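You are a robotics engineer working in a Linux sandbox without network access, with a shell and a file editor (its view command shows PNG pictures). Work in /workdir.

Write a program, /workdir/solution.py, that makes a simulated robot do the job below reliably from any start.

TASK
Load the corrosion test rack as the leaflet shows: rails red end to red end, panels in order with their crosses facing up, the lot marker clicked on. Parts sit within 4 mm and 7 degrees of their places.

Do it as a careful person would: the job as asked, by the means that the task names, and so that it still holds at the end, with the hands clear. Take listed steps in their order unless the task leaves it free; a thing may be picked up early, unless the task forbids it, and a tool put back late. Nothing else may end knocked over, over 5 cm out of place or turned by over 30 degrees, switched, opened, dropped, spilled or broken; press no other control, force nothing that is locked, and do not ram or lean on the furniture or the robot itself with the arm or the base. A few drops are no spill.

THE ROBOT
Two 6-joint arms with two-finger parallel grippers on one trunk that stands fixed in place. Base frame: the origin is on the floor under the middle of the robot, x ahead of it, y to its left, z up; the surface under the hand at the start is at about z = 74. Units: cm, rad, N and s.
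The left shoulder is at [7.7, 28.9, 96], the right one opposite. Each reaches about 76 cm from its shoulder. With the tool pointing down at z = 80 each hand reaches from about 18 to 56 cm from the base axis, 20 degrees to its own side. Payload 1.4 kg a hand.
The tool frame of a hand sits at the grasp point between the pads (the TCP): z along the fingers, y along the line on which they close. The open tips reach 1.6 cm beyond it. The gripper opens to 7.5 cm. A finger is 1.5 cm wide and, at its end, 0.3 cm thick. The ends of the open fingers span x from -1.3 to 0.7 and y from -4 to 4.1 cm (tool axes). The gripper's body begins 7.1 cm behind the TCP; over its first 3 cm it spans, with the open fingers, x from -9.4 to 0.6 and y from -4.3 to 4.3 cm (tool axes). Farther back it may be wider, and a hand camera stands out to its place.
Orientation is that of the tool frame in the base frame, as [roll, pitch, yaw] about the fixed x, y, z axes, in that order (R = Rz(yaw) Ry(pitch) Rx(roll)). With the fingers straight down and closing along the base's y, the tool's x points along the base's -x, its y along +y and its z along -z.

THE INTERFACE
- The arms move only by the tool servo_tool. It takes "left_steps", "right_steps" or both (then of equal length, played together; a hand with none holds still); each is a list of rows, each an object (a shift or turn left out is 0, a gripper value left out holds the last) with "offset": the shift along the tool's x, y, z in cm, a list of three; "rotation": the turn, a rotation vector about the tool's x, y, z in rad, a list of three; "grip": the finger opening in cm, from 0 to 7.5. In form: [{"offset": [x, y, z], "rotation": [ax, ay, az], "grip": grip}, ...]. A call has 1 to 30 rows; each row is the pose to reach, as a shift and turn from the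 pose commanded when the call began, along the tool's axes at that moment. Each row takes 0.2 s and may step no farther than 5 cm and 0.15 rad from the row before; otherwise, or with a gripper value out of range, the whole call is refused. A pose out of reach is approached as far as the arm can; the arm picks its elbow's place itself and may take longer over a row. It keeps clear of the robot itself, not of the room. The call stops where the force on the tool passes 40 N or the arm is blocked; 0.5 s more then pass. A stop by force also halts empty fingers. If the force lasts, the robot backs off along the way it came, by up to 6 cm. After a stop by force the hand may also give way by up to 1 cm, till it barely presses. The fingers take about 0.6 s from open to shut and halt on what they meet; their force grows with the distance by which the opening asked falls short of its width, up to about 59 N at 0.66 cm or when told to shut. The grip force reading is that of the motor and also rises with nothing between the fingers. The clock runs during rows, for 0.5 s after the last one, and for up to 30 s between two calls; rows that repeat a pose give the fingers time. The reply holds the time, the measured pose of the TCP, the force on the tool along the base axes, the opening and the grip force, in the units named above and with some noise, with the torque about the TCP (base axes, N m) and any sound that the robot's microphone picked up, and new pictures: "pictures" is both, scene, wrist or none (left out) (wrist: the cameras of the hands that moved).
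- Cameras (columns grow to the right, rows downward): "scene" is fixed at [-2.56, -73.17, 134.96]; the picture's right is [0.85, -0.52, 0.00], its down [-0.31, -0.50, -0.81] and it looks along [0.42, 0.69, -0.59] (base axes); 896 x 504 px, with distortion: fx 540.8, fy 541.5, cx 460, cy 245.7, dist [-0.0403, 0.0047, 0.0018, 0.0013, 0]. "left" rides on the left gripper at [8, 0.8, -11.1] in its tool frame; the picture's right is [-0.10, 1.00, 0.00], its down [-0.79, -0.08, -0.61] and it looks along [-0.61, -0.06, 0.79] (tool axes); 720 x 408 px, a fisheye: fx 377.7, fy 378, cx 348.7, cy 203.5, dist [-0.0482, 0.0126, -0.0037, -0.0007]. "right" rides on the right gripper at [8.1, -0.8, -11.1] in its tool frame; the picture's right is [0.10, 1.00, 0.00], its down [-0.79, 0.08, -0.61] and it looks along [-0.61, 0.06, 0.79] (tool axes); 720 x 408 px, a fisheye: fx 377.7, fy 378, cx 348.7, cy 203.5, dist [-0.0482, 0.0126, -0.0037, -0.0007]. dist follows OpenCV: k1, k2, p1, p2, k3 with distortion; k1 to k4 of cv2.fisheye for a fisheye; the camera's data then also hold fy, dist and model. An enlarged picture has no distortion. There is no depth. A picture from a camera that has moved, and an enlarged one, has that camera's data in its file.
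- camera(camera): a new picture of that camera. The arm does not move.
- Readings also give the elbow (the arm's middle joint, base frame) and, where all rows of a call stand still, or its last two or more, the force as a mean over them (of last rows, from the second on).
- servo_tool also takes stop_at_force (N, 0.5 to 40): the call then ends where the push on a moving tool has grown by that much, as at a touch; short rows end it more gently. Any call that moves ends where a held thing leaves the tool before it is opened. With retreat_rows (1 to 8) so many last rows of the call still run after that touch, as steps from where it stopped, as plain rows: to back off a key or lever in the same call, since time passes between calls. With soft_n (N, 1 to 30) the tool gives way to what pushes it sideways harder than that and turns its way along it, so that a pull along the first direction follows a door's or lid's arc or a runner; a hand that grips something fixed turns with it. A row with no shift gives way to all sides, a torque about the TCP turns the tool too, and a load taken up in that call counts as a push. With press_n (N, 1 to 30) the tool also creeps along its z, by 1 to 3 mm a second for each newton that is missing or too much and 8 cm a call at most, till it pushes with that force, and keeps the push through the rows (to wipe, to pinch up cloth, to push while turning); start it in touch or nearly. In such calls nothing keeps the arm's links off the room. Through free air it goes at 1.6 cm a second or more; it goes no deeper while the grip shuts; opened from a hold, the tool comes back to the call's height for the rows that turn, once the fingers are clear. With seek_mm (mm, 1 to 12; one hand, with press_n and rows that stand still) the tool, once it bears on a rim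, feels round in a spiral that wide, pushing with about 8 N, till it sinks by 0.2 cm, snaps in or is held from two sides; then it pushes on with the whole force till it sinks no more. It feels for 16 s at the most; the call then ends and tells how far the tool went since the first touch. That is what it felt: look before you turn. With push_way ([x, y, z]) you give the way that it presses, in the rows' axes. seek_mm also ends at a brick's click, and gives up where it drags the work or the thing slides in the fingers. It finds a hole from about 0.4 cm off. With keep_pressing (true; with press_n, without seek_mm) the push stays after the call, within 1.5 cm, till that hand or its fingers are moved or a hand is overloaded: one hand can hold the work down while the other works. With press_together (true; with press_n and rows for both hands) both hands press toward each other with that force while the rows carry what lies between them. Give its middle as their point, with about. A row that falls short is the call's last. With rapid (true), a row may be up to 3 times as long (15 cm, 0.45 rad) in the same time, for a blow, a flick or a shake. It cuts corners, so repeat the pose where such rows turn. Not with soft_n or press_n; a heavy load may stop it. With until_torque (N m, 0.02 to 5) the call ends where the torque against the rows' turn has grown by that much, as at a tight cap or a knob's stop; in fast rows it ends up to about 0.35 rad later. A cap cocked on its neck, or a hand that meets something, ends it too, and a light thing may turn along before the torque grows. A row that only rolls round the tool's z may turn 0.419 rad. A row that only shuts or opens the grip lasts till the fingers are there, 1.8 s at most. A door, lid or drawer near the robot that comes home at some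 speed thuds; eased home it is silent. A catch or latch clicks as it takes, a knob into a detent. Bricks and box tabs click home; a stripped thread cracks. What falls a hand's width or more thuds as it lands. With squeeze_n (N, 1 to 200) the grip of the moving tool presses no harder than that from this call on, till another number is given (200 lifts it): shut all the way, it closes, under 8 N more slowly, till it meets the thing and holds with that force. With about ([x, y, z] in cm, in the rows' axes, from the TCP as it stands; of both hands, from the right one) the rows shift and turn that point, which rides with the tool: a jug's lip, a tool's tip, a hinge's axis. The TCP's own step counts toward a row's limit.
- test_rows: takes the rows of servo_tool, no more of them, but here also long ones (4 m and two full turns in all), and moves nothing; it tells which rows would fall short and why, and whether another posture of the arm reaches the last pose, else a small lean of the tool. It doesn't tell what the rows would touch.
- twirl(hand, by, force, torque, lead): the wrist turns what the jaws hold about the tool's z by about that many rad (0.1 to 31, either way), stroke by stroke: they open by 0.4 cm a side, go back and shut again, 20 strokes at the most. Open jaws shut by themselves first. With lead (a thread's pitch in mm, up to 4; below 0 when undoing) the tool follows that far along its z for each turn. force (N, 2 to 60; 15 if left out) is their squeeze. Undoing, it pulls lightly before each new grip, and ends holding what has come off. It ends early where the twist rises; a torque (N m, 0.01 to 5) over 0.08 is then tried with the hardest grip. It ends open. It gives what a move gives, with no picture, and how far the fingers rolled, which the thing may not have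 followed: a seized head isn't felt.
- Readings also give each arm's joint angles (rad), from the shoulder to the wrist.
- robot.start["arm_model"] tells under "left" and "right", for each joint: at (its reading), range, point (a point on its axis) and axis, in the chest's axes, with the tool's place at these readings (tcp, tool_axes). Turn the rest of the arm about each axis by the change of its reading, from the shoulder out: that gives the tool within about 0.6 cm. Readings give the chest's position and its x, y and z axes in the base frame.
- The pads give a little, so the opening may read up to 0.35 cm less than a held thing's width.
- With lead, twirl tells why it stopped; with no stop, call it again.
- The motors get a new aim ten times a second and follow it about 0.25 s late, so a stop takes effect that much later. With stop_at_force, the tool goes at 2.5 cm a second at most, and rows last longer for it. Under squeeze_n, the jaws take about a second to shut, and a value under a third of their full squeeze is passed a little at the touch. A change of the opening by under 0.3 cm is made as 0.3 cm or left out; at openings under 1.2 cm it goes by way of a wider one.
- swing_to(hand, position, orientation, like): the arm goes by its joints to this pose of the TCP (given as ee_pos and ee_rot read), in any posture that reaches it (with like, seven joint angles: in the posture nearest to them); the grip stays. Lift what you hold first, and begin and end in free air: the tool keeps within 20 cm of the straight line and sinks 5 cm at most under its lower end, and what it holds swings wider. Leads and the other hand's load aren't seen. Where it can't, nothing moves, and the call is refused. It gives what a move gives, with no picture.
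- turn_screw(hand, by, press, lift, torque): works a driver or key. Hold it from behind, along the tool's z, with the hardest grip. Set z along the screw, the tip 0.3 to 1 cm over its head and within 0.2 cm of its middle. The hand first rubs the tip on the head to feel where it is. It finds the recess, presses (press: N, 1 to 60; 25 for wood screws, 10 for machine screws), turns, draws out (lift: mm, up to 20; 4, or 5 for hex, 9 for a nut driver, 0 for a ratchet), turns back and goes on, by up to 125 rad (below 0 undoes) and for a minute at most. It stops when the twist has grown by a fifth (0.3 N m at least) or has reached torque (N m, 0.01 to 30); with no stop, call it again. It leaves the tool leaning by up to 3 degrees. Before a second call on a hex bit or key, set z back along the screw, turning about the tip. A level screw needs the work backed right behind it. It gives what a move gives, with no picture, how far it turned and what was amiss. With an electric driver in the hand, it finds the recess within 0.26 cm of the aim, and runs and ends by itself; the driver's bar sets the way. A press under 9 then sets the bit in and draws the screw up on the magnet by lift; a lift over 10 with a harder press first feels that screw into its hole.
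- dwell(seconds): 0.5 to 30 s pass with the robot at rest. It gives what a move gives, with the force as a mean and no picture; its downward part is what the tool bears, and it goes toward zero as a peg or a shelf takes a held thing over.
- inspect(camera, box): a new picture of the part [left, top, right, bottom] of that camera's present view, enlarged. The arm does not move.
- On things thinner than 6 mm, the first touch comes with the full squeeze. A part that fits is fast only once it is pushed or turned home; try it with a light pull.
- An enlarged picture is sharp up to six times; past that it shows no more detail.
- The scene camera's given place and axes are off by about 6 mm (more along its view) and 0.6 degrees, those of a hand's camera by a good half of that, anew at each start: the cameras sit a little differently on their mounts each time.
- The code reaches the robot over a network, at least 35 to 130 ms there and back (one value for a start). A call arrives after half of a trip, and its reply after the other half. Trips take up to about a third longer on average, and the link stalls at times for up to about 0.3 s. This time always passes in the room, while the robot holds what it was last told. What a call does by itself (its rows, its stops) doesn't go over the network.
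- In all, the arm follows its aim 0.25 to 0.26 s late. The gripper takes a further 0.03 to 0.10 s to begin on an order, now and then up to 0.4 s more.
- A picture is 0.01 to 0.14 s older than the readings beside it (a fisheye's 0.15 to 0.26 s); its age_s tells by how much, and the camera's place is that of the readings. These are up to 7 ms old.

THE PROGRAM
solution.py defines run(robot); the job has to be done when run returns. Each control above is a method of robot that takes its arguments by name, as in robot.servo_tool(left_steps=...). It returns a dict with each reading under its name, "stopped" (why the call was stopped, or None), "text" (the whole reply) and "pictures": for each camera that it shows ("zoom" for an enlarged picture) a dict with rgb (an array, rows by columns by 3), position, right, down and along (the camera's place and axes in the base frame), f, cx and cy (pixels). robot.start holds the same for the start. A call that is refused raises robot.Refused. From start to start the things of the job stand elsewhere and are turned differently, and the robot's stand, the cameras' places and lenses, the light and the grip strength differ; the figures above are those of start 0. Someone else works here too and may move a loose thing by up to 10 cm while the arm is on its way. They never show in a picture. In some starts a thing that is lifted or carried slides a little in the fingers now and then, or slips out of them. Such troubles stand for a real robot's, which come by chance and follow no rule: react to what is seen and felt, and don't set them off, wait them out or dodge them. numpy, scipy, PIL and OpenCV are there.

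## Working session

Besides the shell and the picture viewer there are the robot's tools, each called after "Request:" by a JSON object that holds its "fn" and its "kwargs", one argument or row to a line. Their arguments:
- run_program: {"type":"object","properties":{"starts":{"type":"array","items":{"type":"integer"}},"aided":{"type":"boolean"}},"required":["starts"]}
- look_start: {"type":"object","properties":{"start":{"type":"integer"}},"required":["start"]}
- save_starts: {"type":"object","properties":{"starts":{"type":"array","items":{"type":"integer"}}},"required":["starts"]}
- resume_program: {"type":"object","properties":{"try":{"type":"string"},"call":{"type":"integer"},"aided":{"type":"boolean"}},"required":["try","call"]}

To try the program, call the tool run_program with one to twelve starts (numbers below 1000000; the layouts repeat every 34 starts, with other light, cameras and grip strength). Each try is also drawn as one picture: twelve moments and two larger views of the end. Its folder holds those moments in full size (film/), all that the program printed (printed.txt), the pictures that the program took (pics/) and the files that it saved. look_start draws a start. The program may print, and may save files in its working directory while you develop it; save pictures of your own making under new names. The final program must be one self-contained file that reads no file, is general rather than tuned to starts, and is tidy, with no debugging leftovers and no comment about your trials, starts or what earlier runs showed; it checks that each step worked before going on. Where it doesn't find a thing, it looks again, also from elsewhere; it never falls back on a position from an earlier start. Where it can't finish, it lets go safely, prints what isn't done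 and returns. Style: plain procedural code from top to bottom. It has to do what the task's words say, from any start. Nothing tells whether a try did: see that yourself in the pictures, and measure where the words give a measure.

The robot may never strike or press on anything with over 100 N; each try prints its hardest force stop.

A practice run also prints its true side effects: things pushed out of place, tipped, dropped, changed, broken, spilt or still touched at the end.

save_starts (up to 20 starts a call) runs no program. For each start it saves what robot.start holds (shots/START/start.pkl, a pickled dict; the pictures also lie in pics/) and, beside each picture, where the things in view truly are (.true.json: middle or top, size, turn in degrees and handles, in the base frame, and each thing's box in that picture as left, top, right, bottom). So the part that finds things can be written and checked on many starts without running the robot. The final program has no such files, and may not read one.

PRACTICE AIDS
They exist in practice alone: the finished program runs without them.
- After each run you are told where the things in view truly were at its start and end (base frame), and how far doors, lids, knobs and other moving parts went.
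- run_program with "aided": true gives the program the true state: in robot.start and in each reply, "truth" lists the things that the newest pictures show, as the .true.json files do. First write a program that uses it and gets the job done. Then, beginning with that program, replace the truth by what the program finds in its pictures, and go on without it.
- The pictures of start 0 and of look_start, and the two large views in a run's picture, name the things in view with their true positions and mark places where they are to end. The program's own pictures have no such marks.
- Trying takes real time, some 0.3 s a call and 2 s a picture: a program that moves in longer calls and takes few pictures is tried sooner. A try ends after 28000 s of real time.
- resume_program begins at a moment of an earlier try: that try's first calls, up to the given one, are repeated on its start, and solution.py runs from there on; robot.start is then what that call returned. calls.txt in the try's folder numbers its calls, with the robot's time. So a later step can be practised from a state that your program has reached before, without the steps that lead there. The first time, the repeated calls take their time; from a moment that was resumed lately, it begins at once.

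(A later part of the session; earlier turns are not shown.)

```bash
cd /workdir && ls src dev | head -80 && wc -l src/*.py && cat build.py && cat dev/ed.py
```

```text
dev:
a1.py
a2.py
acc.py
bundle.py
c1.py
c2.py
c3.py
c4.py
cal1.py
cal2.py
cal3.py
cal4.py
cal5.py
cal6.py
cal7.py
dbg.py
drop.py
e1.py
e2.py
e3.py
ed.py
eng0.py
explib.py
explib2.py
geom.py
hs.py
kin.py
ld.py
lib.py
mock0.py
mont.py
o1.py
p1.py
p10.py
p11.py
p12.py
p13.py
p14.py
p15.py
p16.py
p17.py
p18.py
p19.py
p2.py
p20.py
p21.py
p22.py
p23.py
p24.py
p25.py
p26.py
p27.py
p28.py
p29.py
p3.py
p30.py
p31.py
p32.py
p33.py
p34.py
p4.py
p5.py
p6.py
p7.py
p8.py
p9.py
route2.py
rs.py
short.py
slab.py
src_p20
src_p24
src_p26
src_p30
st1.py
st2.py
t1.py
t10.py
t11.py
    91 src/10_head.py
   120 src/20_shapes.py
   162 src/30_arm.py
   260 src/40_motion.py
   236 src/50_vision.py
   421 src/60_find.py
   373 src/70_plan.py
   305 src/75_look.py
   420 src/80_job.py
  2388 total
import glob,sys,re
mode=sys.argv[1] if len(sys.argv)>1 else 'dbg'
src=''.join(open(f).read() for f in sorted(glob.glob('/workdir/src/*.py')))
if mode=='final': src=''.join(l for l in src.splitlines(True) if '#DBG' not in l)
else: src+='\n'+open('/workdir/dev/dbg.py').read()+''.join('\n'+open(f).read() for f in sys.argv[2:])
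compile(src,'solution.py','exec')
open('/workdir/solution.py','w').write(src);print(len(src.splitlines()),'lines')
def sub(f,a,b):
    f='/workdir/src/'+[n for n in __import__('os').listdir('/workdir/src') if n.startswith(f)][0]
    s=open(f).read();assert s.count(a)==1,(f,s.count(a),a);open(f,'w').write(s.replace(a,b))
def func(f,name,new):
    import re
    f='/workdir/src/'+[n for n in __import__('os').listdir('/workdir/src') if n.startswith(f)][0]
    s=open(f).read();m=re.search(r'^def %s\(.*?(?=^\S|\Z)'%name,s[:0]+s,re.S|re.M)
    a=m.start();m2=re.search(r'^\S',s[a+4:][s[a+4:].index('\n'):],re.M)
    b=a+4+s[a+4:].index('\n')+m2.start() if m2 else len(s)
    open(f,'w').write(s[:a]+(new.strip('\n')+('\n\n\n' if m2 else '\n') if new else '')+s[b:])
```

```bash
cd /workdir && cat src/70_plan.py
```

```text
# ---------------------------------------------------------------- choosing grasps

HOVER = 5.5  # how far from a grasp or a seat the straight approach begins
TIP = FINGER[0][0]
HANDOVER_COST, REGRASP_COST = 4.0, 3.0


def grasp_rows(kind):
    """Grasps as: the point gripped, the closing line, the approach, how far the tips pass the point, width and cost."""
    def fan(point, closing, first, second, tilts, depth, width, cost):
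        return [(point, sign * closing, np.cos(t) * first + np.sin(t) * second, depth, width, cost + 0.6 * t * t * (kind != 'marker'))
                for t in np.radians(tilts) for sign in (1, -1)]

    rows = []
    if kind == 'base':
        for x in (-4, 0, 4):
            for z in (1.3, 1.8, 2.4):
                rows += fan((x, 0, z), Y, -Z, X, (-30, -15, 0, 15, 30), 0.75, 6.55, 0.25 * abs(x) + 1.5 * (z - 1.3))
    if kind == 'rail':
        for x in -8.47 + 2.897 * np.arange(7):
            rows += fan((x, 0, 1.95), Y, -Z, X, range(-45, 46, 15), 0.75, 0.8, 0.008 * x * x)
            for side in (1, -1):
                for tilt in range(-40, 41, 20):
                    rows += fan((x - 0.3, 0, 1.5), Z, side * Y, X, [tilt], 0.1 - 0.45 * np.tan(np.radians(abs(tilt))), 3.0, 0.5 + 0.015 * x * x)
    if kind == 'panel':
        for y in (-1.3, 0, 1.3):
            rows += fan((0, y, 6.4), X, -Z, Y, range(-60, 61, 15), 0.75, 0.3, 0.15 * abs(y))
            rows += fan((0, y, 1.1), X, Z, Y, (-45, 0, 45), 0.75, 0.3, 0.3)
        rows += fan((0, 0, 6.4), Y, -Z, X, range(-60, 61, 15), 0.75, 5.0, 0.7)
        rows += fan((0, 0, 1.1), Y, Z, X, (-30, -15, 0, 15, 30), 0.75, 5.0, 0.9)
        for side in (1, -1):
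            for z in (2, 5.5):
                rows += fan((0, -1.4 * side, z), X, side * Y, Z, (-30, 0, 30), 0.75, 0.3, 0.3)
            rows += fan((0, 0, 3.75), Y, side * X, Z, (0,), 0.05, 5.0, 1.2)
            for z, way in ((6.4, -Z), (1.1, Z)):
                for tilt in (0, 20, 28, 35, 42, 50):
                    rows += fan((0, 0, z), Y, side * X, way, [tilt], 0.05 - 0.6 * np.tan(np.radians(tilt)), 5.0, 1.2)
            rows += fan((0, 0, 6.8), Y, side * X, -Z, (21, 24), 0.3, 5.0, 1.5)
    if kind == 'marker':
        for depth in (0.35, 0.65):
            rows += fan((0, 0, 0.15), Y, -Z, X, [0, 15, 30, 38, 46, 54, 62, 75, 90, 105, 120, 130, 140, 150], depth, 1.8, 0.65 - depth)
        rows += fan((0, 0, 0), Z, X, Y, (-48, -40, -30, -15, 0, 15, 30, 40, 48), 0.3, 2.6, 0.5)
    return rows


def grasps_of(kind):
    def make():
        rows = grasp_rows(kind)
        poses = [from_axes(closing, way, point + (depth - TIP) * way) for point, closing, way, depth, _, _ in rows]
        return np.array(poses), np.array([row[4] for row in rows]), np.array([row[5] for row in rows])
    return cached(('grasps', kind), make)


def wide_opening(width):
    return min(7.5, width + 1.8)


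def release_opening(width):
    return min(7.5, max(width + 0.65, 1.2))


def way_out(pose):
    """The direction in which a thing leaves its place: along its slot, or straight up."""
    return np.where(np.abs(pose[..., 2:3, 2]) > 0.7, pose[..., :3, 2] * np.sign(pose[..., 2:3, 2]), Z)


def way_off(pose, tool):
    """The direction in which open fingers come off a thing: its way out, as far as that runs between them."""
    across = (way_out(pose) * tool[..., :3, 1]).sum(-1, keepdims=True)
    return unit(way_out(pose) - across * tool[..., :3, 1] - np.abs(across) * tool[..., :3, 2])


def reach_costs(hand, name, poses, grasps, widths, opening):
    """For each pose of a thing and each grasp, the cost of the straight approach; infinite where it is not possible."""
    tools = poses[:, None] @ grasps
    path = shifted(tools[:, :, None], way_off(poses[:, None], tools)[:, :, None] * np.array([[0], [2.5], [HOVER]]))
    joints, room = solve(hand, path)
    room, gaps, boxes = room.min(-1), np.full(room.shape[:2], -1.0), obstacles([name])
    near = (room > -0.06) & (path[:, :, 0, 2, 2] < 0)
    room[~near] = -1
    if near.any():
        room[near] = solve(hand, reading_for(hand, path[near]))[1].min(-1)
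    for width in set(widths):
        some = (room > 0.035) & (widths == width)
        if some.any():
            balls = np.vstack([hand_balls(opening(width))] + ([jaw_balls()] if width > 4 else []))
            gaps[some] = in_parts(lambda part: arm_gaps(hand, part, balls, boxes).min(-1), joints[some])
    return np.where(gaps > 0.02, 0.07 / np.maximum(room, 0.01) + 0.05 / (np.maximum(gaps, 0) + 0.08), np.inf)


def in_hand_view(points):
    """Whether points, given in the tool frame, show in the hand's camera beside the shut fingers."""
    angle = np.arctan2(8 - points[..., 0], points[..., 2] + 11.1)
    return (angle > 0.17) & ((angle < 0.5) | (np.abs(points[..., 1]) > 2))


def blind_costs(kind, grasps):
    """What it costs that a grasp hides from the camera the corners that go in first, and what lies below them."""
    corners = {'rail': [(-10, 0, 0), (10, 0, 0)], 'panel': [(0, -2.5, 0), (0, 2.5, 0), (0, 0, 0)]}.get(kind)
    return sum(0.75 * ~in_hand_view(apply(inv(grasps), corners - below * Z)).any(1) for below in (0, 3)) if corners else 0


def pick_leans(thing):
    """Ways in which a resting thing may give as the fingers shut on it, each with its cost."""
    upright, leans = abs(thing['pose'][2, 2]) > 0.7, np.array([[0], [-0.1], [0.1], [-0.2], [0.2]])
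    if thing['kind'] == 'rail':
        return frame(turn=leans * X) if upright else frame(1.5 * Z, leans / 2 * X) @ frame(-1.5 * Z), 7 * np.abs(leans[:, 0])
    if thing['kind'] == 'marker' and upright:
        return frame(turn=np.arange(8)[:, None] * np.pi / 4 * Z), np.zeros(8)
    if thing['kind'] == 'marker':
        leans = np.array([[0], [-0.2], [0.2], [-0.4], [0.4], [-0.65], [0.65]])
        return frame(turn=leans * X), 25 * leans[:, 0] ** 2
    return np.eye(4)[None], np.zeros(1)


def standing_boxes(name, height):
    """The obstacles to a thing that rise above a height."""
    return [(pose, half) for pose, half in obstacles([name]) if pose[2, 3] + half[2] > height]


def clear_on_board(name, poses, gap):
    """Which poses of a thing lie well on the board and clear of all that stands on it."""
    kind = kind_of(name)
    balls = part_balls(kind, np.eye(4))
    feet = [(x, y, 0) for x in (-11.43, 11.43) for y in (-2.42, 2.42)] if kind == 'base' else balls[:, :3]
    standing = standing_boxes(name, BOARD_Z + 0.3)
    return (inset(apply(poses, feet)) > gap).all(1) & (box_gaps(apply(poses, balls[:, :3]), balls[:, 3], standing) > gap)


def free_rests(name, count):
    """Poses in which a part can be put down for a new grip: a panel in an empty slot, other parts on the board."""
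    if name in PANELS:
        slots = [THINGS['base']['pose'] @ seat_pose(other) for other in PANELS[PANELS.index(name):]]
        others = [THINGS[other]['pose'] for other in PANELS if other != name and other in THINGS]
        return np.array([slot @ frame(turn=turn * Z) for slot in slots for turn in (0, np.pi)
                         if all(apart(slot, other)[0] > 1.5 for other in others)])
    turn, height = RESTS[kind_of(name)][0]
    tries = RANDOM.uniform((-15, -33, -np.pi), (12, 33, np.pi), (3000, 3))
    poses = THINGS['board']['pose'] @ frame(tries * (1, 1, 0), tries * Z) @ frame(height * Z, turn)
    near = np.minimum(*(norm(poses[:, :2, 3] - arm_axis(hand)[:2], axis=1) for hand in HANDS)) < 50
    return poses[near & clear_on_board(name, poses, 1.2 if name in RAILS else 2.5)][:count]


def seats_of(name):
    """The poses, in the frame of the base, in which a part is rightly placed."""
    if name in RAILS:
        taken = [(inv(THINGS['base']['pose']) @ THINGS[other]['pose'])[1, 3]
                 for other in RAILS if other != name and is_seated(other)]
        return np.array([seat_pose(name, side) for side in (1, -1) if not any(y * side > 0 for y in taken)])
    return seat_pose(name) @ frame(turn=np.arange(24 if name == 'marker' else 1)[:, None] * np.pi / 12 * Z)


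def meeting_poses(kind):
    """Poses in which a part might be handed over."""
    def make():
        places = RANDOM.uniform((26, -14, 90), (46, 14, 104), (2500, 3))
        turns = Rotation.from_quat(RANDOM.normal(size=(2500, 4))).as_rotvec()
        return frame(places, turns) @ frame(-shape(kind)['points'].mean(0))
    return cached(('meetings', kind), make)


def meeting_room(hand, kind, grasps):
    """For each grasp, the meeting poses that a hand reaches with room to spare."""
    tools = grasps @ frame([[[0, 0, 0]], [-HOVER * Z]])
    return in_parts(lambda poses: solve(hand, poses[:, None, None] @ tools)[1].min(1) > 0.15, meeting_poses(kind), 50).T.astype(np.float32)


def hand_gaps(grasps, widths, holder, holder_width):
    """The gap between the holding hand and another that comes in with each of the grasps."""
    held = hand_balls(release_opening(holder_width))
    gaps = np.zeros(len(grasps))
    for width in set(widths):
        balls = hand_balls(wide_opening(width))
        centres = apply(inv(holder) @ grasps[widths == width], balls[:, :3]).astype(np.float32)
        gaps[widths == width] = ball_gaps((centres, balls[:, 3]), (held[:, :3].astype(np.float32), held[:, 3]))
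    return gaps


def handover_costs(giver, kind, holds, hold_widths):
    """For each hold of the giver and each grasp of the other hand, the cost of a handover."""
    grasps, widths, _ = grasps_of(kind)
    taker = cached(('room', kind, OTHER[giver]), lambda: meeting_room(OTHER[giver], kind, grasps))
    chances = meeting_room(giver, kind, holds) @ taker.T
    gaps = np.array([hand_gaps(grasps, widths, hold, width) for hold, width in zip(holds, hold_widths)])
    return np.where((chances > 0) & (gaps > 0.6), HANDOVER_COST + 6 / (chances + 1) + 1 / np.maximum(gaps, 0.6), np.inf)


def meeting_for(giver, name, grasp, width):
    """The best pose of a held part for handing it to the other hand, over the board if possible, or None."""
    thing, taker = THINGS[name], OTHER[giver]
    hold, poses = inv(thing['hold']), meeting_poses(thing['kind'])

    def ranked(poses, room):
        middles = apply(poses, [thing['shape']['points'].mean(0)])[:, 0]
        return np.argsort(0.012 * np.clip(5 - inset(middles), 0, 15) - np.interp(room, (-1, 0.07, 0.08, 0.2, 1), (-2, -0.3, 0, 0.15, 0.3)))

    for noise in (0.15, 0.08):
        room = np.minimum.reduce([solve(hand, poses @ tool @ frame(-back * Z))[1]
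                                  for hand, tool in ((giver, hold), (taker, grasp)) for back in (0, HOVER)])
        best = poses[ranked(poses, room)[:20]]
        poses = moved(np.repeat(best, 15, 0), RANDOM.normal(size=(300, 6)) * noise * [15, 15, 15, 1, 1, 1])
    worth = []
    for pose in best:
        (own_joints, own_room), (joints, room) = solve(giver, pose @ hold), solve(taker, pose @ grasp @ frame([[0, 0, 0], -HOVER * Z]))
        own, other = arm_balls(giver, own_joints, carried_balls(giver)), arm_balls(taker, joints, hand_balls(wide_opening(width)))
        gap = min(arm_gaps(giver, own_joints, carried_balls(giver), obstacles()),
                  arm_gaps(taker, joints, hand_balls(wide_opening(width)), obstacles()).min(),
                  ball_gaps(other, (own[0][-9:], own[1][-9:])).min(),
                  min(ball_gaps(own, (centres[-9:], other[1][-9:])) for centres in other[0]))
        worth.append(min(own_room, room.min(), 0.1 * (gap - 1.5)))
    return best[ranked(best, worth)[0]] if max(worth) > 0.07 else None


def plan(name, goals, thorough=False):
    """The next step that brings a thing nearer to one of the goal poses, or None.

    Works back from the goal: what each grasp of each hand still costs, with up to three changes of grip."""
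    thing = THINGS[name]
    kind, holder = thing['kind'], thing['hand']
    grasps, widths, costs = grasps_of(kind)
    count = len(grasps)
    if not len(goals):
        return None
    if holder:
        grasps, widths, costs = np.concatenate([grasps, [inv(thing['hold'])]]), np.append(widths, thing['width']), np.append(costs, 0)
    placing = {hand: reach_costs(hand, name, goals, grasps, widths, release_opening) + blind_costs(kind, grasps) for hand in HANDS}
    left = {hand: placing[hand].min(0) for hand in HANDS}
    if holder:
        first = {hand: np.where((np.arange(count + 1) == count) & (hand == holder), 0, np.inf)[None] for hand in HANDS}
        options = [(left[holder][-1], 'place', goals[placing[holder][:, -1].argmin()], None)]
    else:
        leans, lean_costs = pick_leans(thing)
        first = {hand: reach_costs(hand, name, thing['pose'] @ leans, grasps, widths, wide_opening) + lean_costs[:, None] + costs
                 for hand in HANDS}

    def cheapest():
        return np.inf if thorough else min((first[hand] + left[hand]).min() for hand in HANDS)

    rests, handing = None, None
    for changes in (1, 2, 3):
        if cheapest() < 2 + changes * REGRASP_COST or kind == 'base':
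            break
        after = dict(left)
        if rests is None:
            rests = free_rests(name, 60)
            resting = {hand: reach_costs(hand, name, rests, grasps, widths, wide_opening) for hand in HANDS} if len(rests) else {}
        for hand in resting:
            onward = np.minimum(*((resting[next_hand] + costs + after[next_hand])[:, :count].min(1) for next_hand in HANDS))
            total = resting[hand] + onward[:, None] + REGRASP_COST + (kind == 'panel') * blind_costs(kind, grasps)
            left[hand] = np.minimum(left[hand], total.min(0))
            if hand == holder:
                options.append((total[:, -1].min(), 'rest', rests[total[:, -1].argmin()], None))
        if kind != 'marker' and cheapest() > 2 + changes * HANDOVER_COST:
            if handing is None:
                handing = {hand: cached(('handing', kind, hand), lambda: handover_costs(hand, kind, grasps[:count], widths[:count]))
                           for hand in HANDS}
                if holder:
                    handing = {hand: np.vstack([handing[hand], handover_costs(hand, kind, grasps[-1:], widths[-1:])]) for hand in HANDS}
            for hand in HANDS:
                total = handing[hand] + (costs + after[OTHER[hand]])[:count]
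                left[hand] = np.minimum(left[hand], total.min(1))
                if hand == holder:
                    options += [(total[-1, k], 'hand over', grasps[k], widths[k]) for k in np.argsort(total[-1])[:12 if thorough else 4]]
    if not holder:
        hand = min(HANDS, key=lambda hand: (first[hand] + left[hand]).min())
        total = first[hand] + left[hand] + RANDOM.uniform(0, 0.05 + 0.4 * STATE['setbacks'], first[hand].shape)
        lean, k = np.unravel_index(total.argmin(), total.shape)
        if np.isfinite(total[lean, k]):
            return dict(do='pick', hand=hand, grasp=grasps[k], lean=leans[lean], width=widths[k], cost=total[lean, k])
    for cost, action, pose, width in sorted(options, key=lambda option: option[0]) if holder else []:
        if np.isfinite(cost) and action != 'hand over':
            return dict(do=action, hand=holder, goal=pose, cost=cost)
        meeting = meeting_for(holder, name, pose, width) if np.isfinite(cost) else None
        if meeting is not None:
            return dict(do=action, hand=holder, goal=meeting, grasp=pose, width=width, cost=cost)
    return plan(name, goals, True) if holder and not thorough else None


def in_the_way(name, goals):
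    """The loose part that keeps the hands from another, or None. No part is put aside twice."""
    loose = [other for other in ORDER if other != name and not is_seated(other) and other not in STATE['put aside']]
    for other in sorted(loose, key=lambda other: apart(THINGS[other]['pose'], THINGS[name]['pose'])[0])[:2]:
        thing = THINGS.pop(other)
        step = plan(name, goals)
        THINGS[other] = thing
        if step:
            STATE['put aside'].append(other)
            return other
    return None


def places_aside(name):
    """Poses in which a part can wait for its turn; for a panel, those farthest along the rack."""
    return free_rests(name, 60)[-2 if name in PANELS else 0:]


def laid_flat(thing, shifts):
    """The poses in which a part would lie on its broad side after each of the shifts."""
    middle, thin = middle_of(thing), {'panel': 0, 'rail': 1, 'marker': 0}[thing['kind']]
    up = thing['pose'][:3, thin] * np.sign(thing['pose'][2, thin] + 1e-9)
    flat = about(middle, np.append(-middle * Z, unit(np.cross(up, Z)) * np.arccos(min(up[2], 1)))) @ thing['pose']
    return shifted(flat, shifts + (ground(middle + shifts) + boxes_of(thing['kind'], flat)[0][1][thin])[:, None] * Z)


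def way_to_drag(name):
    """A short, clear shift that takes a lying part to where the fingers can get at it, else one towards the arms, or None."""
    thing = THINGS[name]
    grasps, widths, _ = grasps_of(thing['kind'])
    balls, middle = part_balls(thing['kind'], thing['pose']), middle_of(thing)
    shifts = unit(RANDOM.normal(size=(400, 3)) * (1, 1, 0)) * RANDOM.uniform(1.5, 9, (400, 1))
    sweep = balls[:, :3] + shifts[:, None, None] * np.linspace(0, 1, 16)[:, None, None]
    gaps = box_gaps(sweep, balls[:, 3], standing_boxes(name, balls[:, 2].min()))
    level_ground = (np.abs(inset(middle + shifts)) > 1.5) & (ground(middle + shifts) <= ground(middle))
    shifts = shifts[(gaps > min(gaps[0, 0] - 0.15, 0.2)).all(1) & level_ground][:80]
    if not len(shifts):
        return None
    poses = laid_flat(thing, shifts)
    costs = np.min([reach_costs(hand, name, poses, grasps, widths, wide_opening) for hand in HANDS], (0, 2))
    costs[box_gaps(apply(poses @ inv(thing['pose']), balls[:, :3]), balls[:, 3], standing_boxes(name, BOARD_Z + 0.3)) < 0.8] = np.inf
    costs = np.minimum(costs + 0.2 * norm(shifts, axis=1), np.min([norm(middle + shifts - arm_axis(hand), axis=1) for hand in HANDS], 0))
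    return shifts[(costs + 2 * (ground(middle + shifts) < ground(middle)) + RANDOM.uniform(0, 1, len(shifts))).argmin()]


def fingertips_on(name, points):
    """A hand, and its pose about a point, with which the shut fingertips can bear down on each of the points."""
    turns = frame(turn=np.arange(24)[:, None] * np.pi / 12 * Z)
    slants = np.array([from_axes(Y, np.sin(t) * X - np.cos(t) * Z, 0.3 * np.abs(np.sin(t)) * Z) @ frame(-TIP * Z)
                       for t in np.radians(np.arange(-45, 46, 15))])
    costs = np.array([sum(reach_costs(hand, name, shifted(turns, point), slants, np.zeros(len(slants)), float) for point in points)
                      for hand in HANDS])
    costs += 4 * slants[:, 0, 2] ** 2 + RANDOM.uniform(0, 0.02 + 0.2 * STATE['setbacks'], costs.shape)
    if not np.isfinite(costs.min()):
        lose(name, 'no hand can press on the %s')
    side, turn, slant = np.unravel_index(costs.argmin(), costs.shape)
    log('STEP press', name, HANDS[side], slant, costs.min())  #DBG
    return HANDS[side], turns[turn] @ slants[slant]


def level(pose):
    return frame((*pose[:2, 3], BOARD_Z), np.arctan2(pose[1, 0], pose[0, 0]) * Z)


def steady_poses():
    """The nearest poses in which the base stands with all its feet on the board."""
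    changes = RANDOM.uniform(-1, 1, (4000, 6)) * RANDOM.uniform(0, 1, (4000, 1)) * (10, 10, 0, 0, 0, 0.4)
    changes = changes[np.argsort(norm(changes * (1, 1, 1, 1, 1, 8), axis=1))]
    poses = moved(np.tile(level(THINGS['base']['pose']), (4000, 1, 1)), changes)
    return poses[clear_on_board('base', poses, 0.5)][:5]


def base_is_steady():
    feet = apply(THINGS['base']['pose'], [(x, y, 0) for x in (-11.5, 11.5) for y in (-2.5, 2.5)])
    return (np.abs(feet[:, 2] - ground(feet)) < 0.3).all() and THINGS['base']['pose'][2, 2] > 0.999


def vantages(hand, target, facing):
    """Tool poses from which the hand's camera has a clear view of a point, best along a given normal."""
    ways = unit(RANDOM.normal(size=(3000, 3)) * (1, 1, 0.4) + 1.2 * Z)
    distances = RANDOM.uniform(20, 45, 3000)
    sideways = unit(np.cross(ways, RANDOM.normal(size=(3000, 3))))
    cameras = frame(target + ways * distances[:, None])
    cameras[:, :3, :3] = np.stack([sideways, np.cross(sideways, ways), -ways], -1)
    tools = cameras @ frame(turn=-0.25 * X) @ inv(ARMS[hand]['mount'])
    joints, room = solve(hand, tools)
    costs = distances / 15 + 1.5 * (1 - np.abs(ways @ facing)) + 0.2 * np.abs(joints[:, 5]) + RANDOM.uniform(0, 0.3, 3000)
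    fair = np.nonzero((room > 0.12) & (tools[:, 2, 3] > 88))[0]
    fair = fair[np.argsort(costs[fair])[:150]]
    if len(fair):
        bodies = list(THINGS.values()) + [body for body in robot_bodies() if body['camera'] != hand]
        fair = fair[(free_space(hand, joints[fair]) > 2.5) & (cast(target, ways[fair], bodies)[0] > distances[fair])]
    return tools[fair]
```

```bash
cd /workdir && cat src/80_job.py
```

```text
# ---------------------------------------------------------------- handling the parts

ENTRY = {'rail': RACK_TOP - RACK_FLOOR, 'panel': 1.72, 'marker': 1.0}  # how deep a part goes in
CAUGHT = 0.68  # a part that stops this far above its seat has not gone in
MAX_SETBACKS = 9  # for each part


def raised(pose, height):
    return shifted(pose, height * way_out(pose))


def carry_to(name, pose, step=1.5, **options):
    return move_line(THINGS[name]['hand'], pose @ inv(THINGS[name]['hold']), step, **options)


def close_on(hand, name, grasp, width):
    """Shuts the fingers on a thing, which lines up with their pads."""
    thing = THINGS[name]
    hold = between_pads(inv(tool_pose(hand)) @ thing['pose'], grasp)
    log('closing', name, change_of(np.eye(4), inv(tool_pose(hand)) @ thing['pose'] @ grasp) * [1, 1, 1, 57, 57, 57])  #DBG
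    set_grip(hand, 0, 6)
    if is_empty(hand, width) or ARMS[hand]['opening'] > width + 0.25:
        set_grip(hand, wide_opening(width), 4)
        if thing['hand']:
            raise Stuck('the fingers missed the ' + name)
        lose(name, 'the fingers missed the %s')
    thing.update(hand=hand, width=width, seated=False, askew=False, grasp=grasp, hold=hold)
    carry_along()


def let_go(hand):
    thing = THINGS[load_of(hand)]
    way = way_off(thing['pose'], tool_pose(hand))
    set_grip(hand, release_opening(thing['width']), 4)
    thing['hand'] = None
    for height in (2.5, HOVER - 2.5):
        move_line(hand, shifted(tool_pose(hand), height * way), 0.8)


def pick(name, hand, grasp, lean, width):
    thing = THINGS[name]
    planned, way = thing['pose'], way_off(thing['pose'] @ lean, thing['pose'] @ lean @ grasp)
    lowest = -0.12 if thing['kind'] == 'panel' and abs(planned[2, 0]) > 0.9 else 0

    def tool_at(height):
        return shifted(thing['pose'] @ lean @ grasp, height * way)

    set_grip(hand, wide_opening(width))
    travel(hand, tool_at(HOVER))
    for stage in range(3):
        view = look(hand)
        if stage == 2:
            examine(name, [view])
        elif is_gone(name, view):
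            lose(name)
        if stage == 0:
            notice_changes(view)
            read_marks([view], thing)
        distance, angle = apart(planned, thing['pose'])
        if distance > 1 or angle > 0.25:
            raise Stuck('the %s lies otherwise than thought' % name)
        if stage == 0:
            move_line(hand, tool_at(2.5), 0.7, share=0.4)
        elif stage == 1 and not feel_along(hand, [tool_at(0)], 0.5 + 0.1 * min(STATE['setbacks'], 2)):
            raise Stuck('the hand met something above the ' + name)
    if apart(tool_pose(hand), tool_at(lowest))[0] > 0.11:
        move_line(hand, tool_at(lowest))
    close_on(hand, name, lean @ grasp if np.allclose(lean[2, 2], 1) else grasp, width)
    if name == 'base':  # it is heavy, and is lifted so little that it cannot drop out of the fingers
        carry_to(name, raised(level(thing['pose']), 1), 0.4)
    else:
        move_line(hand, shifted(tool_pose(hand), HOVER * way), 0.6)
    check_hold(name, [look(hand)])


def rail_way(seat, hold, hand):
    """A rail has little play along its length: one end goes in first and slides up to the wall, then the other follows."""
    ways = []
    for end in (1, -1):
        corner = frame((10 * end, 0, 0.6))
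        tilted = [frame((x * end, 0, z)) @ corner @ frame(turn=tilt * end * Y) @ inv(corner) for x, z, tilt in
                  ((-0.3, 2.25, 0.06), (-0.3, 1.25, 0.06), (0.27, 1.25, 0.06), (0.25, 1.25, 0), (0.2, 1.0, 0), (0.03, 0.7, 0), (0, -0.05, 0))]
        ways.append(np.array(tilted))
    return sorted(ways, key=lambda way: -solve(hand, seat @ way @ inv(hold))[1].min())[STATE['setbacks'] % 2]


def feel_round(name, seat):
    """Where a part has come down on the rim of its peg or slot, tries it at places round about until it slides home.

    A slanting hand slips forward as it bears on the peg, so the places for the marker lie a little behind."""
    thing = THINGS[name]
    hand, entry, steps = thing['hand'], ENTRY[thing['kind']], np.arange(10)[:, None]
    if name == 'marker':
        offsets = -0.1 * tool_pose(hand)[:3, 2] * (1, 1, 0) + 0.08 * np.sqrt(steps) * (np.cos(2.4 * steps) * X + np.sin(2.4 * steps) * Y)
    else:
        offsets = np.outer((0.28, -0.28, 0.56, -0.56), thing['pose'][:3, 0])
    for offset in offsets:
        if (inv(THINGS['base']['pose'] @ seat) @ thing['pose'])[2, 3] > CAUGHT:
            log('peck', (inv(THINGS['base']['pose'] @ seat) @ thing['pose'])[:3, 3], offset)  #DBG
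            carry_to(name, raised(shifted(THINGS['base']['pose'] @ seat, offset), entry + 1.1), 0.5, share=0)
            if name != 'marker':
                examine('base', [look(hand)])
            place = shifted(THINGS['base']['pose'] @ seat, offset)
            for height in (0.7, 0.3):
                carry_to(name, raised(place, entry + height), 0.5, share=0.4)
            feel_along(hand, [place @ inv(thing['hold'])], 0.35)


def insert(name, hand, goal, final):
    """Lines a held part up over a place on the base, by eye, and lowers it in by feel."""
    thing = THINGS[name]
    kind, seat, planned = thing['kind'], inv(THINGS['base']['pose']) @ goal, goal @ inv(thing['hold'])
    way = rail_way(goal, thing['hold'], hand) if kind == 'rail' else frame(np.outer([ENTRY[kind] + 0.4, -0.05], Z))
    edge = thing['shape']['points'][thing['shape']['points'][:, 2] < thing['shape']['points'][:, 2].min() + 0.01]

    def target(offset=np.eye(4)):
        return THINGS['base']['pose'] @ seat @ offset

    travel(hand, raised(goal, HOVER) @ inv(thing['hold']))
    for stage in range(6):
        views = [look(hand)]
        if stage == 1 or check_hold(name, views) is False and stage == 0:
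            views += side_views(thing) or close_up(STATE['scene'], middle_of(thing) - 2 * Z, 11)
            there = check_hold(name, views)
            if there is False and STATE['setbacks'] < 3:
                raise Stuck('cannot make out how the %s sits in the fingers' % name)
            if there and kind == 'panel':
                read_marks(views[1:], thing)
                make_sure_of(name, 1)
        if is_gone('base', *views):
            lose('base')
        park(OTHER[hand])
        if stage == 0:
            notice_changes(views[0])
        distance, angle = apart(planned, target() @ inv(thing['hold']))
        if distance > 0.8 or angle > 0.1:
            raise Stuck('the %s or the base has shifted' % name)
        miss = inv(target(way[0])) @ thing['pose']
        error = norm((apply(miss, edge) - edge)[:, :2], axis=1).max()
        log('stage', stage, miss[:3, 3], turn_of(miss) * 57, 'error', error)  #DBG
        if stage >= 2 and error < 0.07 + 0.02 * (stage - 2):
            break
        for height in (1.2,) if stage == 0 else (0.7, 0.35, 0):
            carry_to(name, raised(target(way[0]), height), 0.7, share=0.4)
    STATE['clicked'] = STATE['clicked'] and name != 'marker'
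    feel_along(hand, [target(offset) @ inv(thing['hold']) for offset in way[1:]], steer=goal[:3, 1] * (kind == 'panel'))
    if kind == 'marker' or kind == 'panel' and STATE['setbacks'] > 1:
        feel_round(name, seat)
    views = [look(hand)]
    check_hold(name, views)
    examine('base', views)
    miss = inv(target()) @ thing['pose']
    log('inserted', miss[:3, 3], turn_of(miss) * 57)  #DBG
    if miss[2, 3] > CAUGHT:
        carry_to(name, raised(thing['pose'], 3), 0.5)
        raise Stuck('the %s did not go in' % name)
    sag = frame(turn=-SAG * Y * (kind == 'panel') * np.sign(seat[0, 0]))
    thing.update(seated=final, seat=seat @ sag, pose=target(sag))
    let_go(hand)
    if final and not check_seat(name, [look(hand)] + close_up(STATE['scene'], middle_of(thing), 11)):
        check_seat(name, side_views(thing))


def check_seat(name, views):
    """Checks that a part sits in its place; if not, it counts as loose again. Tells whether the views showed it well."""
    thing, fits = THINGS[name], []
    if not views:
        return False
    examine('base', views)
    for shift, turn in ((0.12, 0.01 if name in RAILS else 0.03), (0.5, 0.04 if name in RAILS else 0.12)):
        motion, found, counts, left = fit(views, [thing], middle_of(thing), doubt_of(shift, turn))
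        fits.append((found[0] * min(1, counts[0] / 15), counts[0], motion @ thing['pose']))
    seen = dict(thing)
    there = believe(views, seen, *fits)
    lean = norm(np.cross(seen['pose'][:3, 2], thing['pose'][:3, 2]))
    log('seat check', name, there, middle_of(seen) - middle_of(thing), lean * 57, 'spread', spread_of(thing, left), len(views))  #DBG
    if there is False:
        lose(name)
    miss, spread = (middle_of(seen) - middle_of(thing)) @ THINGS['base']['pose'][:3, :3], spread_of(thing, left)
    plain = there and spread < 0.15
    if name in PANELS:  # a panel has play across the rack
        miss[1] += thing['seat'][1, 3]
        thing['seat'][1, 3] = miss[1] if plain else thing['seat'][1, 3]
    if norm(miss) > max(0.38, 2 * spread) or lean > max(0.08, 0.45 * spread):
        thing.update(seated=False, pose=seen['pose'])
        raise Stuck('the %s does not sit right' % name)
    return plain


def click_marker():
    """Pushes the marker home with shut fingertips, a little harder each time, until it is heard to click."""
    marker = THINGS['marker']
    hand, slant = fingertips_on('marker', [middle_of(marker) + 1.3 * Z])

    def tips_at(height):
        return shifted(slant, middle_of(marker) + (1.3 + height) * Z)

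    park(OTHER[hand])
    set_grip(hand, 0, 4)
    travel(hand, tips_at(4))
    for height in (1.0, 0.3):
        check_seat('marker', [look(hand)])
        move_line(hand, tips_at(height), 0.5, share=0.4)
    resting = ARMS[hand]['force'][2]
    for step in [0.6] + [0.3] * 15:
        drift = (tool_pose(hand) - tips_at(0))[:3, 3] * (1, 1, 0)
        free = follow(hand, line(ARMS[hand]['order'], shifted(ARMS[hand]['order'], -0.5 * drift - step * Z), 0.15), 0)
        if STATE['clicked'] or not free or ARMS[hand]['force'][2] - resting > 35:
            break
    move_line(hand, tips_at(0.5), 0.3, share=0)
    move_line(hand, tips_at(HOVER), 0.8)
    check_seat('marker', [look(hand)])
    if not STATE['clicked']:
        raise Stuck('the marker did not click')


def drag(name):
    """Draws a lying part clear under the fingertips, if there is a way to."""
    thing, shift = THINGS[name], way_to_drag(name)
    if shift is None:
        return
    middle = middle_of(thing)
    height = 1 / np.abs(thing['pose'][2, :3] / boxes_of(thing['kind'], thing['pose'])[0][1]).max()
    hand, slant = fingertips_on(name, [middle + height * Z, middle + height * Z + shift])
    park(OTHER[hand])
    set_grip(hand, 0, 4)
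    travel(hand, shifted(slant, middle + (height + 4) * Z))
    for gap in (1.0, 0.3):
        if is_gone(name, look(hand)):
            lose(name)
        move_line(hand, shifted(slant, middle_of(thing) + (height + gap) * Z), 0.5, share=0.4)
    start, resting = tool_pose(hand), ARMS[hand]['force'][2]
    for depth in (0.9, 1.4, 1.9, 2.4):
        move_line(hand, shifted(start, -depth * Z), 0.3, share=0, stop_at_force=25)
        if ARMS[hand]['force'][2] - resting > 6:
            break
    move_line(hand, shifted(start, shift + 0.5 * unit(shift) - depth * Z), 0.3, share=0, stop_at_force=25)
    thing['pose'] = shifted(thing['pose'], (tool_pose(hand) - start)[:3, 3] * (1, 1, 0))
    log('dragged', shift, (tool_pose(hand) - start)[:3, 3], ARMS[hand]['force'])  #DBG
    for _ in range(2):
        move_line(hand, shifted(tool_pose(hand), 2.5 * Z), 0.8, share=0)


def set_down(name, hand, goal):
    thing = THINGS[name]
    if name == 'base' and apart(thing['pose'], goal)[0] < 6:
        carry_to(name, raised(goal, 1), 0.5)
    else:
        travel(hand, raised(goal, HOVER) @ inv(thing['hold']))
    for height in (1.0, -0.05):
        view = look(hand)
        check_hold(name, [view])
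        notice_changes(view)
        carry_to(name, raised(goal, height), 0.4, share=0.3 * (height > 0))
    let_go(hand)
    thing['pose'] = goal
    if is_gone(name, look(hand)):
        lose(name)


def put_down(hand):
    """Lowers a part, as it is held, on to a free spot of the board and lets it go."""
    name = load_of(hand)
    thing, spots = THINGS[name], apply(THINGS['board']['pose'], RANDOM.uniform((-13, -32, 0), (13, 32, 0), (600, 3)))
    poses = frame(turn=RANDOM.uniform(-np.pi, np.pi, (600, 1)) * Z) @ thing['pose']
    corners = apply(poses, thing['shape']['points'])
    poses = shifted(poses, spots + (0.1 - corners[..., 2].min(1, keepdims=True)) * Z - corners.mean(1) * (1, 1, 0))
    poses = poses[clear_on_board(name, poses, 1.5)]
    if len(poses):
        costs = reach_costs(hand, name, poses, inv(thing['hold'])[None], np.array([thing['width']]), release_opening)[:, 0]
        if np.isfinite(costs.min()):
            goal = poses[(costs + 0.02 * apart(poses, thing['pose'])[0]).argmin()]
            travel(hand, raised(goal, HOVER) @ inv(thing['hold']))
            look(hand)
    feel_along(hand, [shifted(tool_pose(hand), (BOARD_Z - apply(thing['pose'], thing['shape']['points'])[:, 2].min()) * Z)])
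    let_go(hand)


def hand_over(name, giver, meeting, grasp, width):
    thing, taker = THINGS[name], OTHER[giver]
    travel(giver, meeting @ inv(thing['hold']))
    check_hold(name, [look(giver)])
    set_grip(taker, wide_opening(width))
    travel(taker, thing['pose'] @ grasp @ frame(-HOVER * Z))
    for back in (2.5, 0, 0):
        view = new_view(taker)
        held = [thing] + [body for body in view['robot'] if body['name'] == giver + ' fingers']
        match = align_camera(view, 2 * reading_doubt(taker), tool_pose(taker)[:3, 3], held)
        log(' meet', match, change_of(tool_pose(taker), view['pose'] @ inv(ARMS[taker]['mount'])) * [1, 1, 1, 57, 57, 57])  #DBG
        snap('meet', view)  #DBG
        if match > 0.3:
            learn_error(taker, view['pose'] @ inv(ARMS[taker]['mount']), 0)
        if not feel_along(taker, [thing['pose'] @ grasp @ frame(-back * Z)]):
            raise Stuck('the hands met too early')
    old_width = thing['width']
    close_on(taker, name, grasp, width)
    set_grip(giver, wide_opening(old_width), 4)
    move_line(giver, tool_pose(giver) @ frame(-HOVER * Z), 0.8)
    park(giver)
    check_hold(name, [look(taker)])


# ---------------------------------------------------------------- the job

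def is_done(name):
    return is_seated(name) and (name != 'marker' or STATE['clicked'])


def most_urgent(due, held):
    """The thing to be handled next, and the poses to bring it to.

    Before the first rail goes in, the base has to stand firm and the marker must not teeter on the edge of the board."""
    marker = THINGS['marker']['pose'][:3, 3]
    preparing = not held and due == ORDER[0] and STATE['setbacks'] < 3
    if preparing and inset([marker])[0] < 0.4 and marker[2] > BOARD_Z + 0.5:
        return 'marker', places_aside('marker')
    if held == 'base' or preparing and not base_is_steady() and len(steady_poses()):
        return 'base', steady_poses()
    if held not in (None, due):
        return held, places_aside(held)
    return due, THINGS['base']['pose'] @ seats_of(due)


def take_step(due):
    """Does the next step towards having a part in its seat."""
    held = load_of('left') or load_of('right')
    if held and THINGS[held]['askew']:
        put_down(THINGS[held]['hand'])
        lose(held)
    if missing():
        search()
    if THINGS[due]['seated']:
        return click_marker()
    name, goals = most_urgent(due, held)
    make_sure_of(name, 3)
    step = plan(name, goals)
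    blocker = step is None and not THINGS[name]['hand'] and in_the_way(name, goals)
    if blocker:
        name, step = blocker, plan(blocker, places_aside(blocker))
    if step is None:
        if THINGS[name]['hand']:
            put_down(THINGS[name]['hand'])
        elif abs(THINGS[name]['pose'][2, 2]) < 0.9 or name == 'marker':
            drag(name)
        lose(name, 'there is no way to bring the %s to its place')
    log('STEP', name, step['do'], step['hand'], step['cost'], step.get('width'), step['grasp'][:3, 2:].T.ravel() if 'grasp' in step else '')  #DBG
    park(OTHER[step['hand']])
    final = name == due and step['do'] == 'place'
    if step['do'] == 'pick':
        pick(name, step['hand'], step['grasp'], step['lean'], step['width'])
    elif step['do'] == 'hand over':
        hand_over(name, step['hand'], step['goal'], step['grasp'], step['width'])
    elif final or name in PANELS:
        insert(name, step['hand'], step['goal'], final)
    else:
        set_down(name, step['hand'], step['goal'])


def back_off():
    """After a setback: hands that are close to something rise clear."""
    for hand in HANDS:
        if free_space(hand, solve(hand, tool_pose(hand))[0][None])[0] < 1.5:
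            move_line(hand, shifted(tool_pose(hand), 4 * Z), 0.7, stop_at_force=25)


def check_rack():
    """With the hands clear, looks whether every part is still in its place."""
    for hand in HANDS:
        park(hand)
    views = close_up(look('scene'), middle_of(THINGS['base']) + 3 * Z, 15)
    for name in ORDER:
        check_seat(name, views)


def load_rack():
    """Works through the parts in their order; after a setback it backs off, looks and plans anew."""
    setbacks, setback = dict.fromkeys(ORDER + (None,), 0), None
    while True:
        name = next((name for name in ORDER if not is_done(name)), None)
        STATE['setbacks'] = setbacks[name]
        try:
            if setback:
                back_off()
            setback = None
            if name is None:
                return check_rack()
            take_step(name)
        except Stuck as reason:
            log('SETBACK', reason)  #DBG
            print('setback', name, reason)  #DBG
            setback = reason
            setbacks[name] += 1
            if setbacks[name] > MAX_SETBACKS:
                raise


def withdraw():
    """Puts down what is held and takes the hands clear."""
    for hand in HANDS:
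        try:
            if load_of(hand):
                put_down(hand)
            back_off()
            park(hand)
        except Stuck as reason:
            print('The %s hand is not back at its side: %s.' % (hand, reason))


def run(robot):
    try:
        survey(robot)
        report()  #DBG
        load_rack()
    except Stuck as reason:
        print('Stopped: %s. Not done: %s.' % (reason, ', '.join(name for name in ORDER if not is_done(name)) or 'the last check'))
        if 'scene' in STATE:
            withdraw()
    report()  #DBG
```

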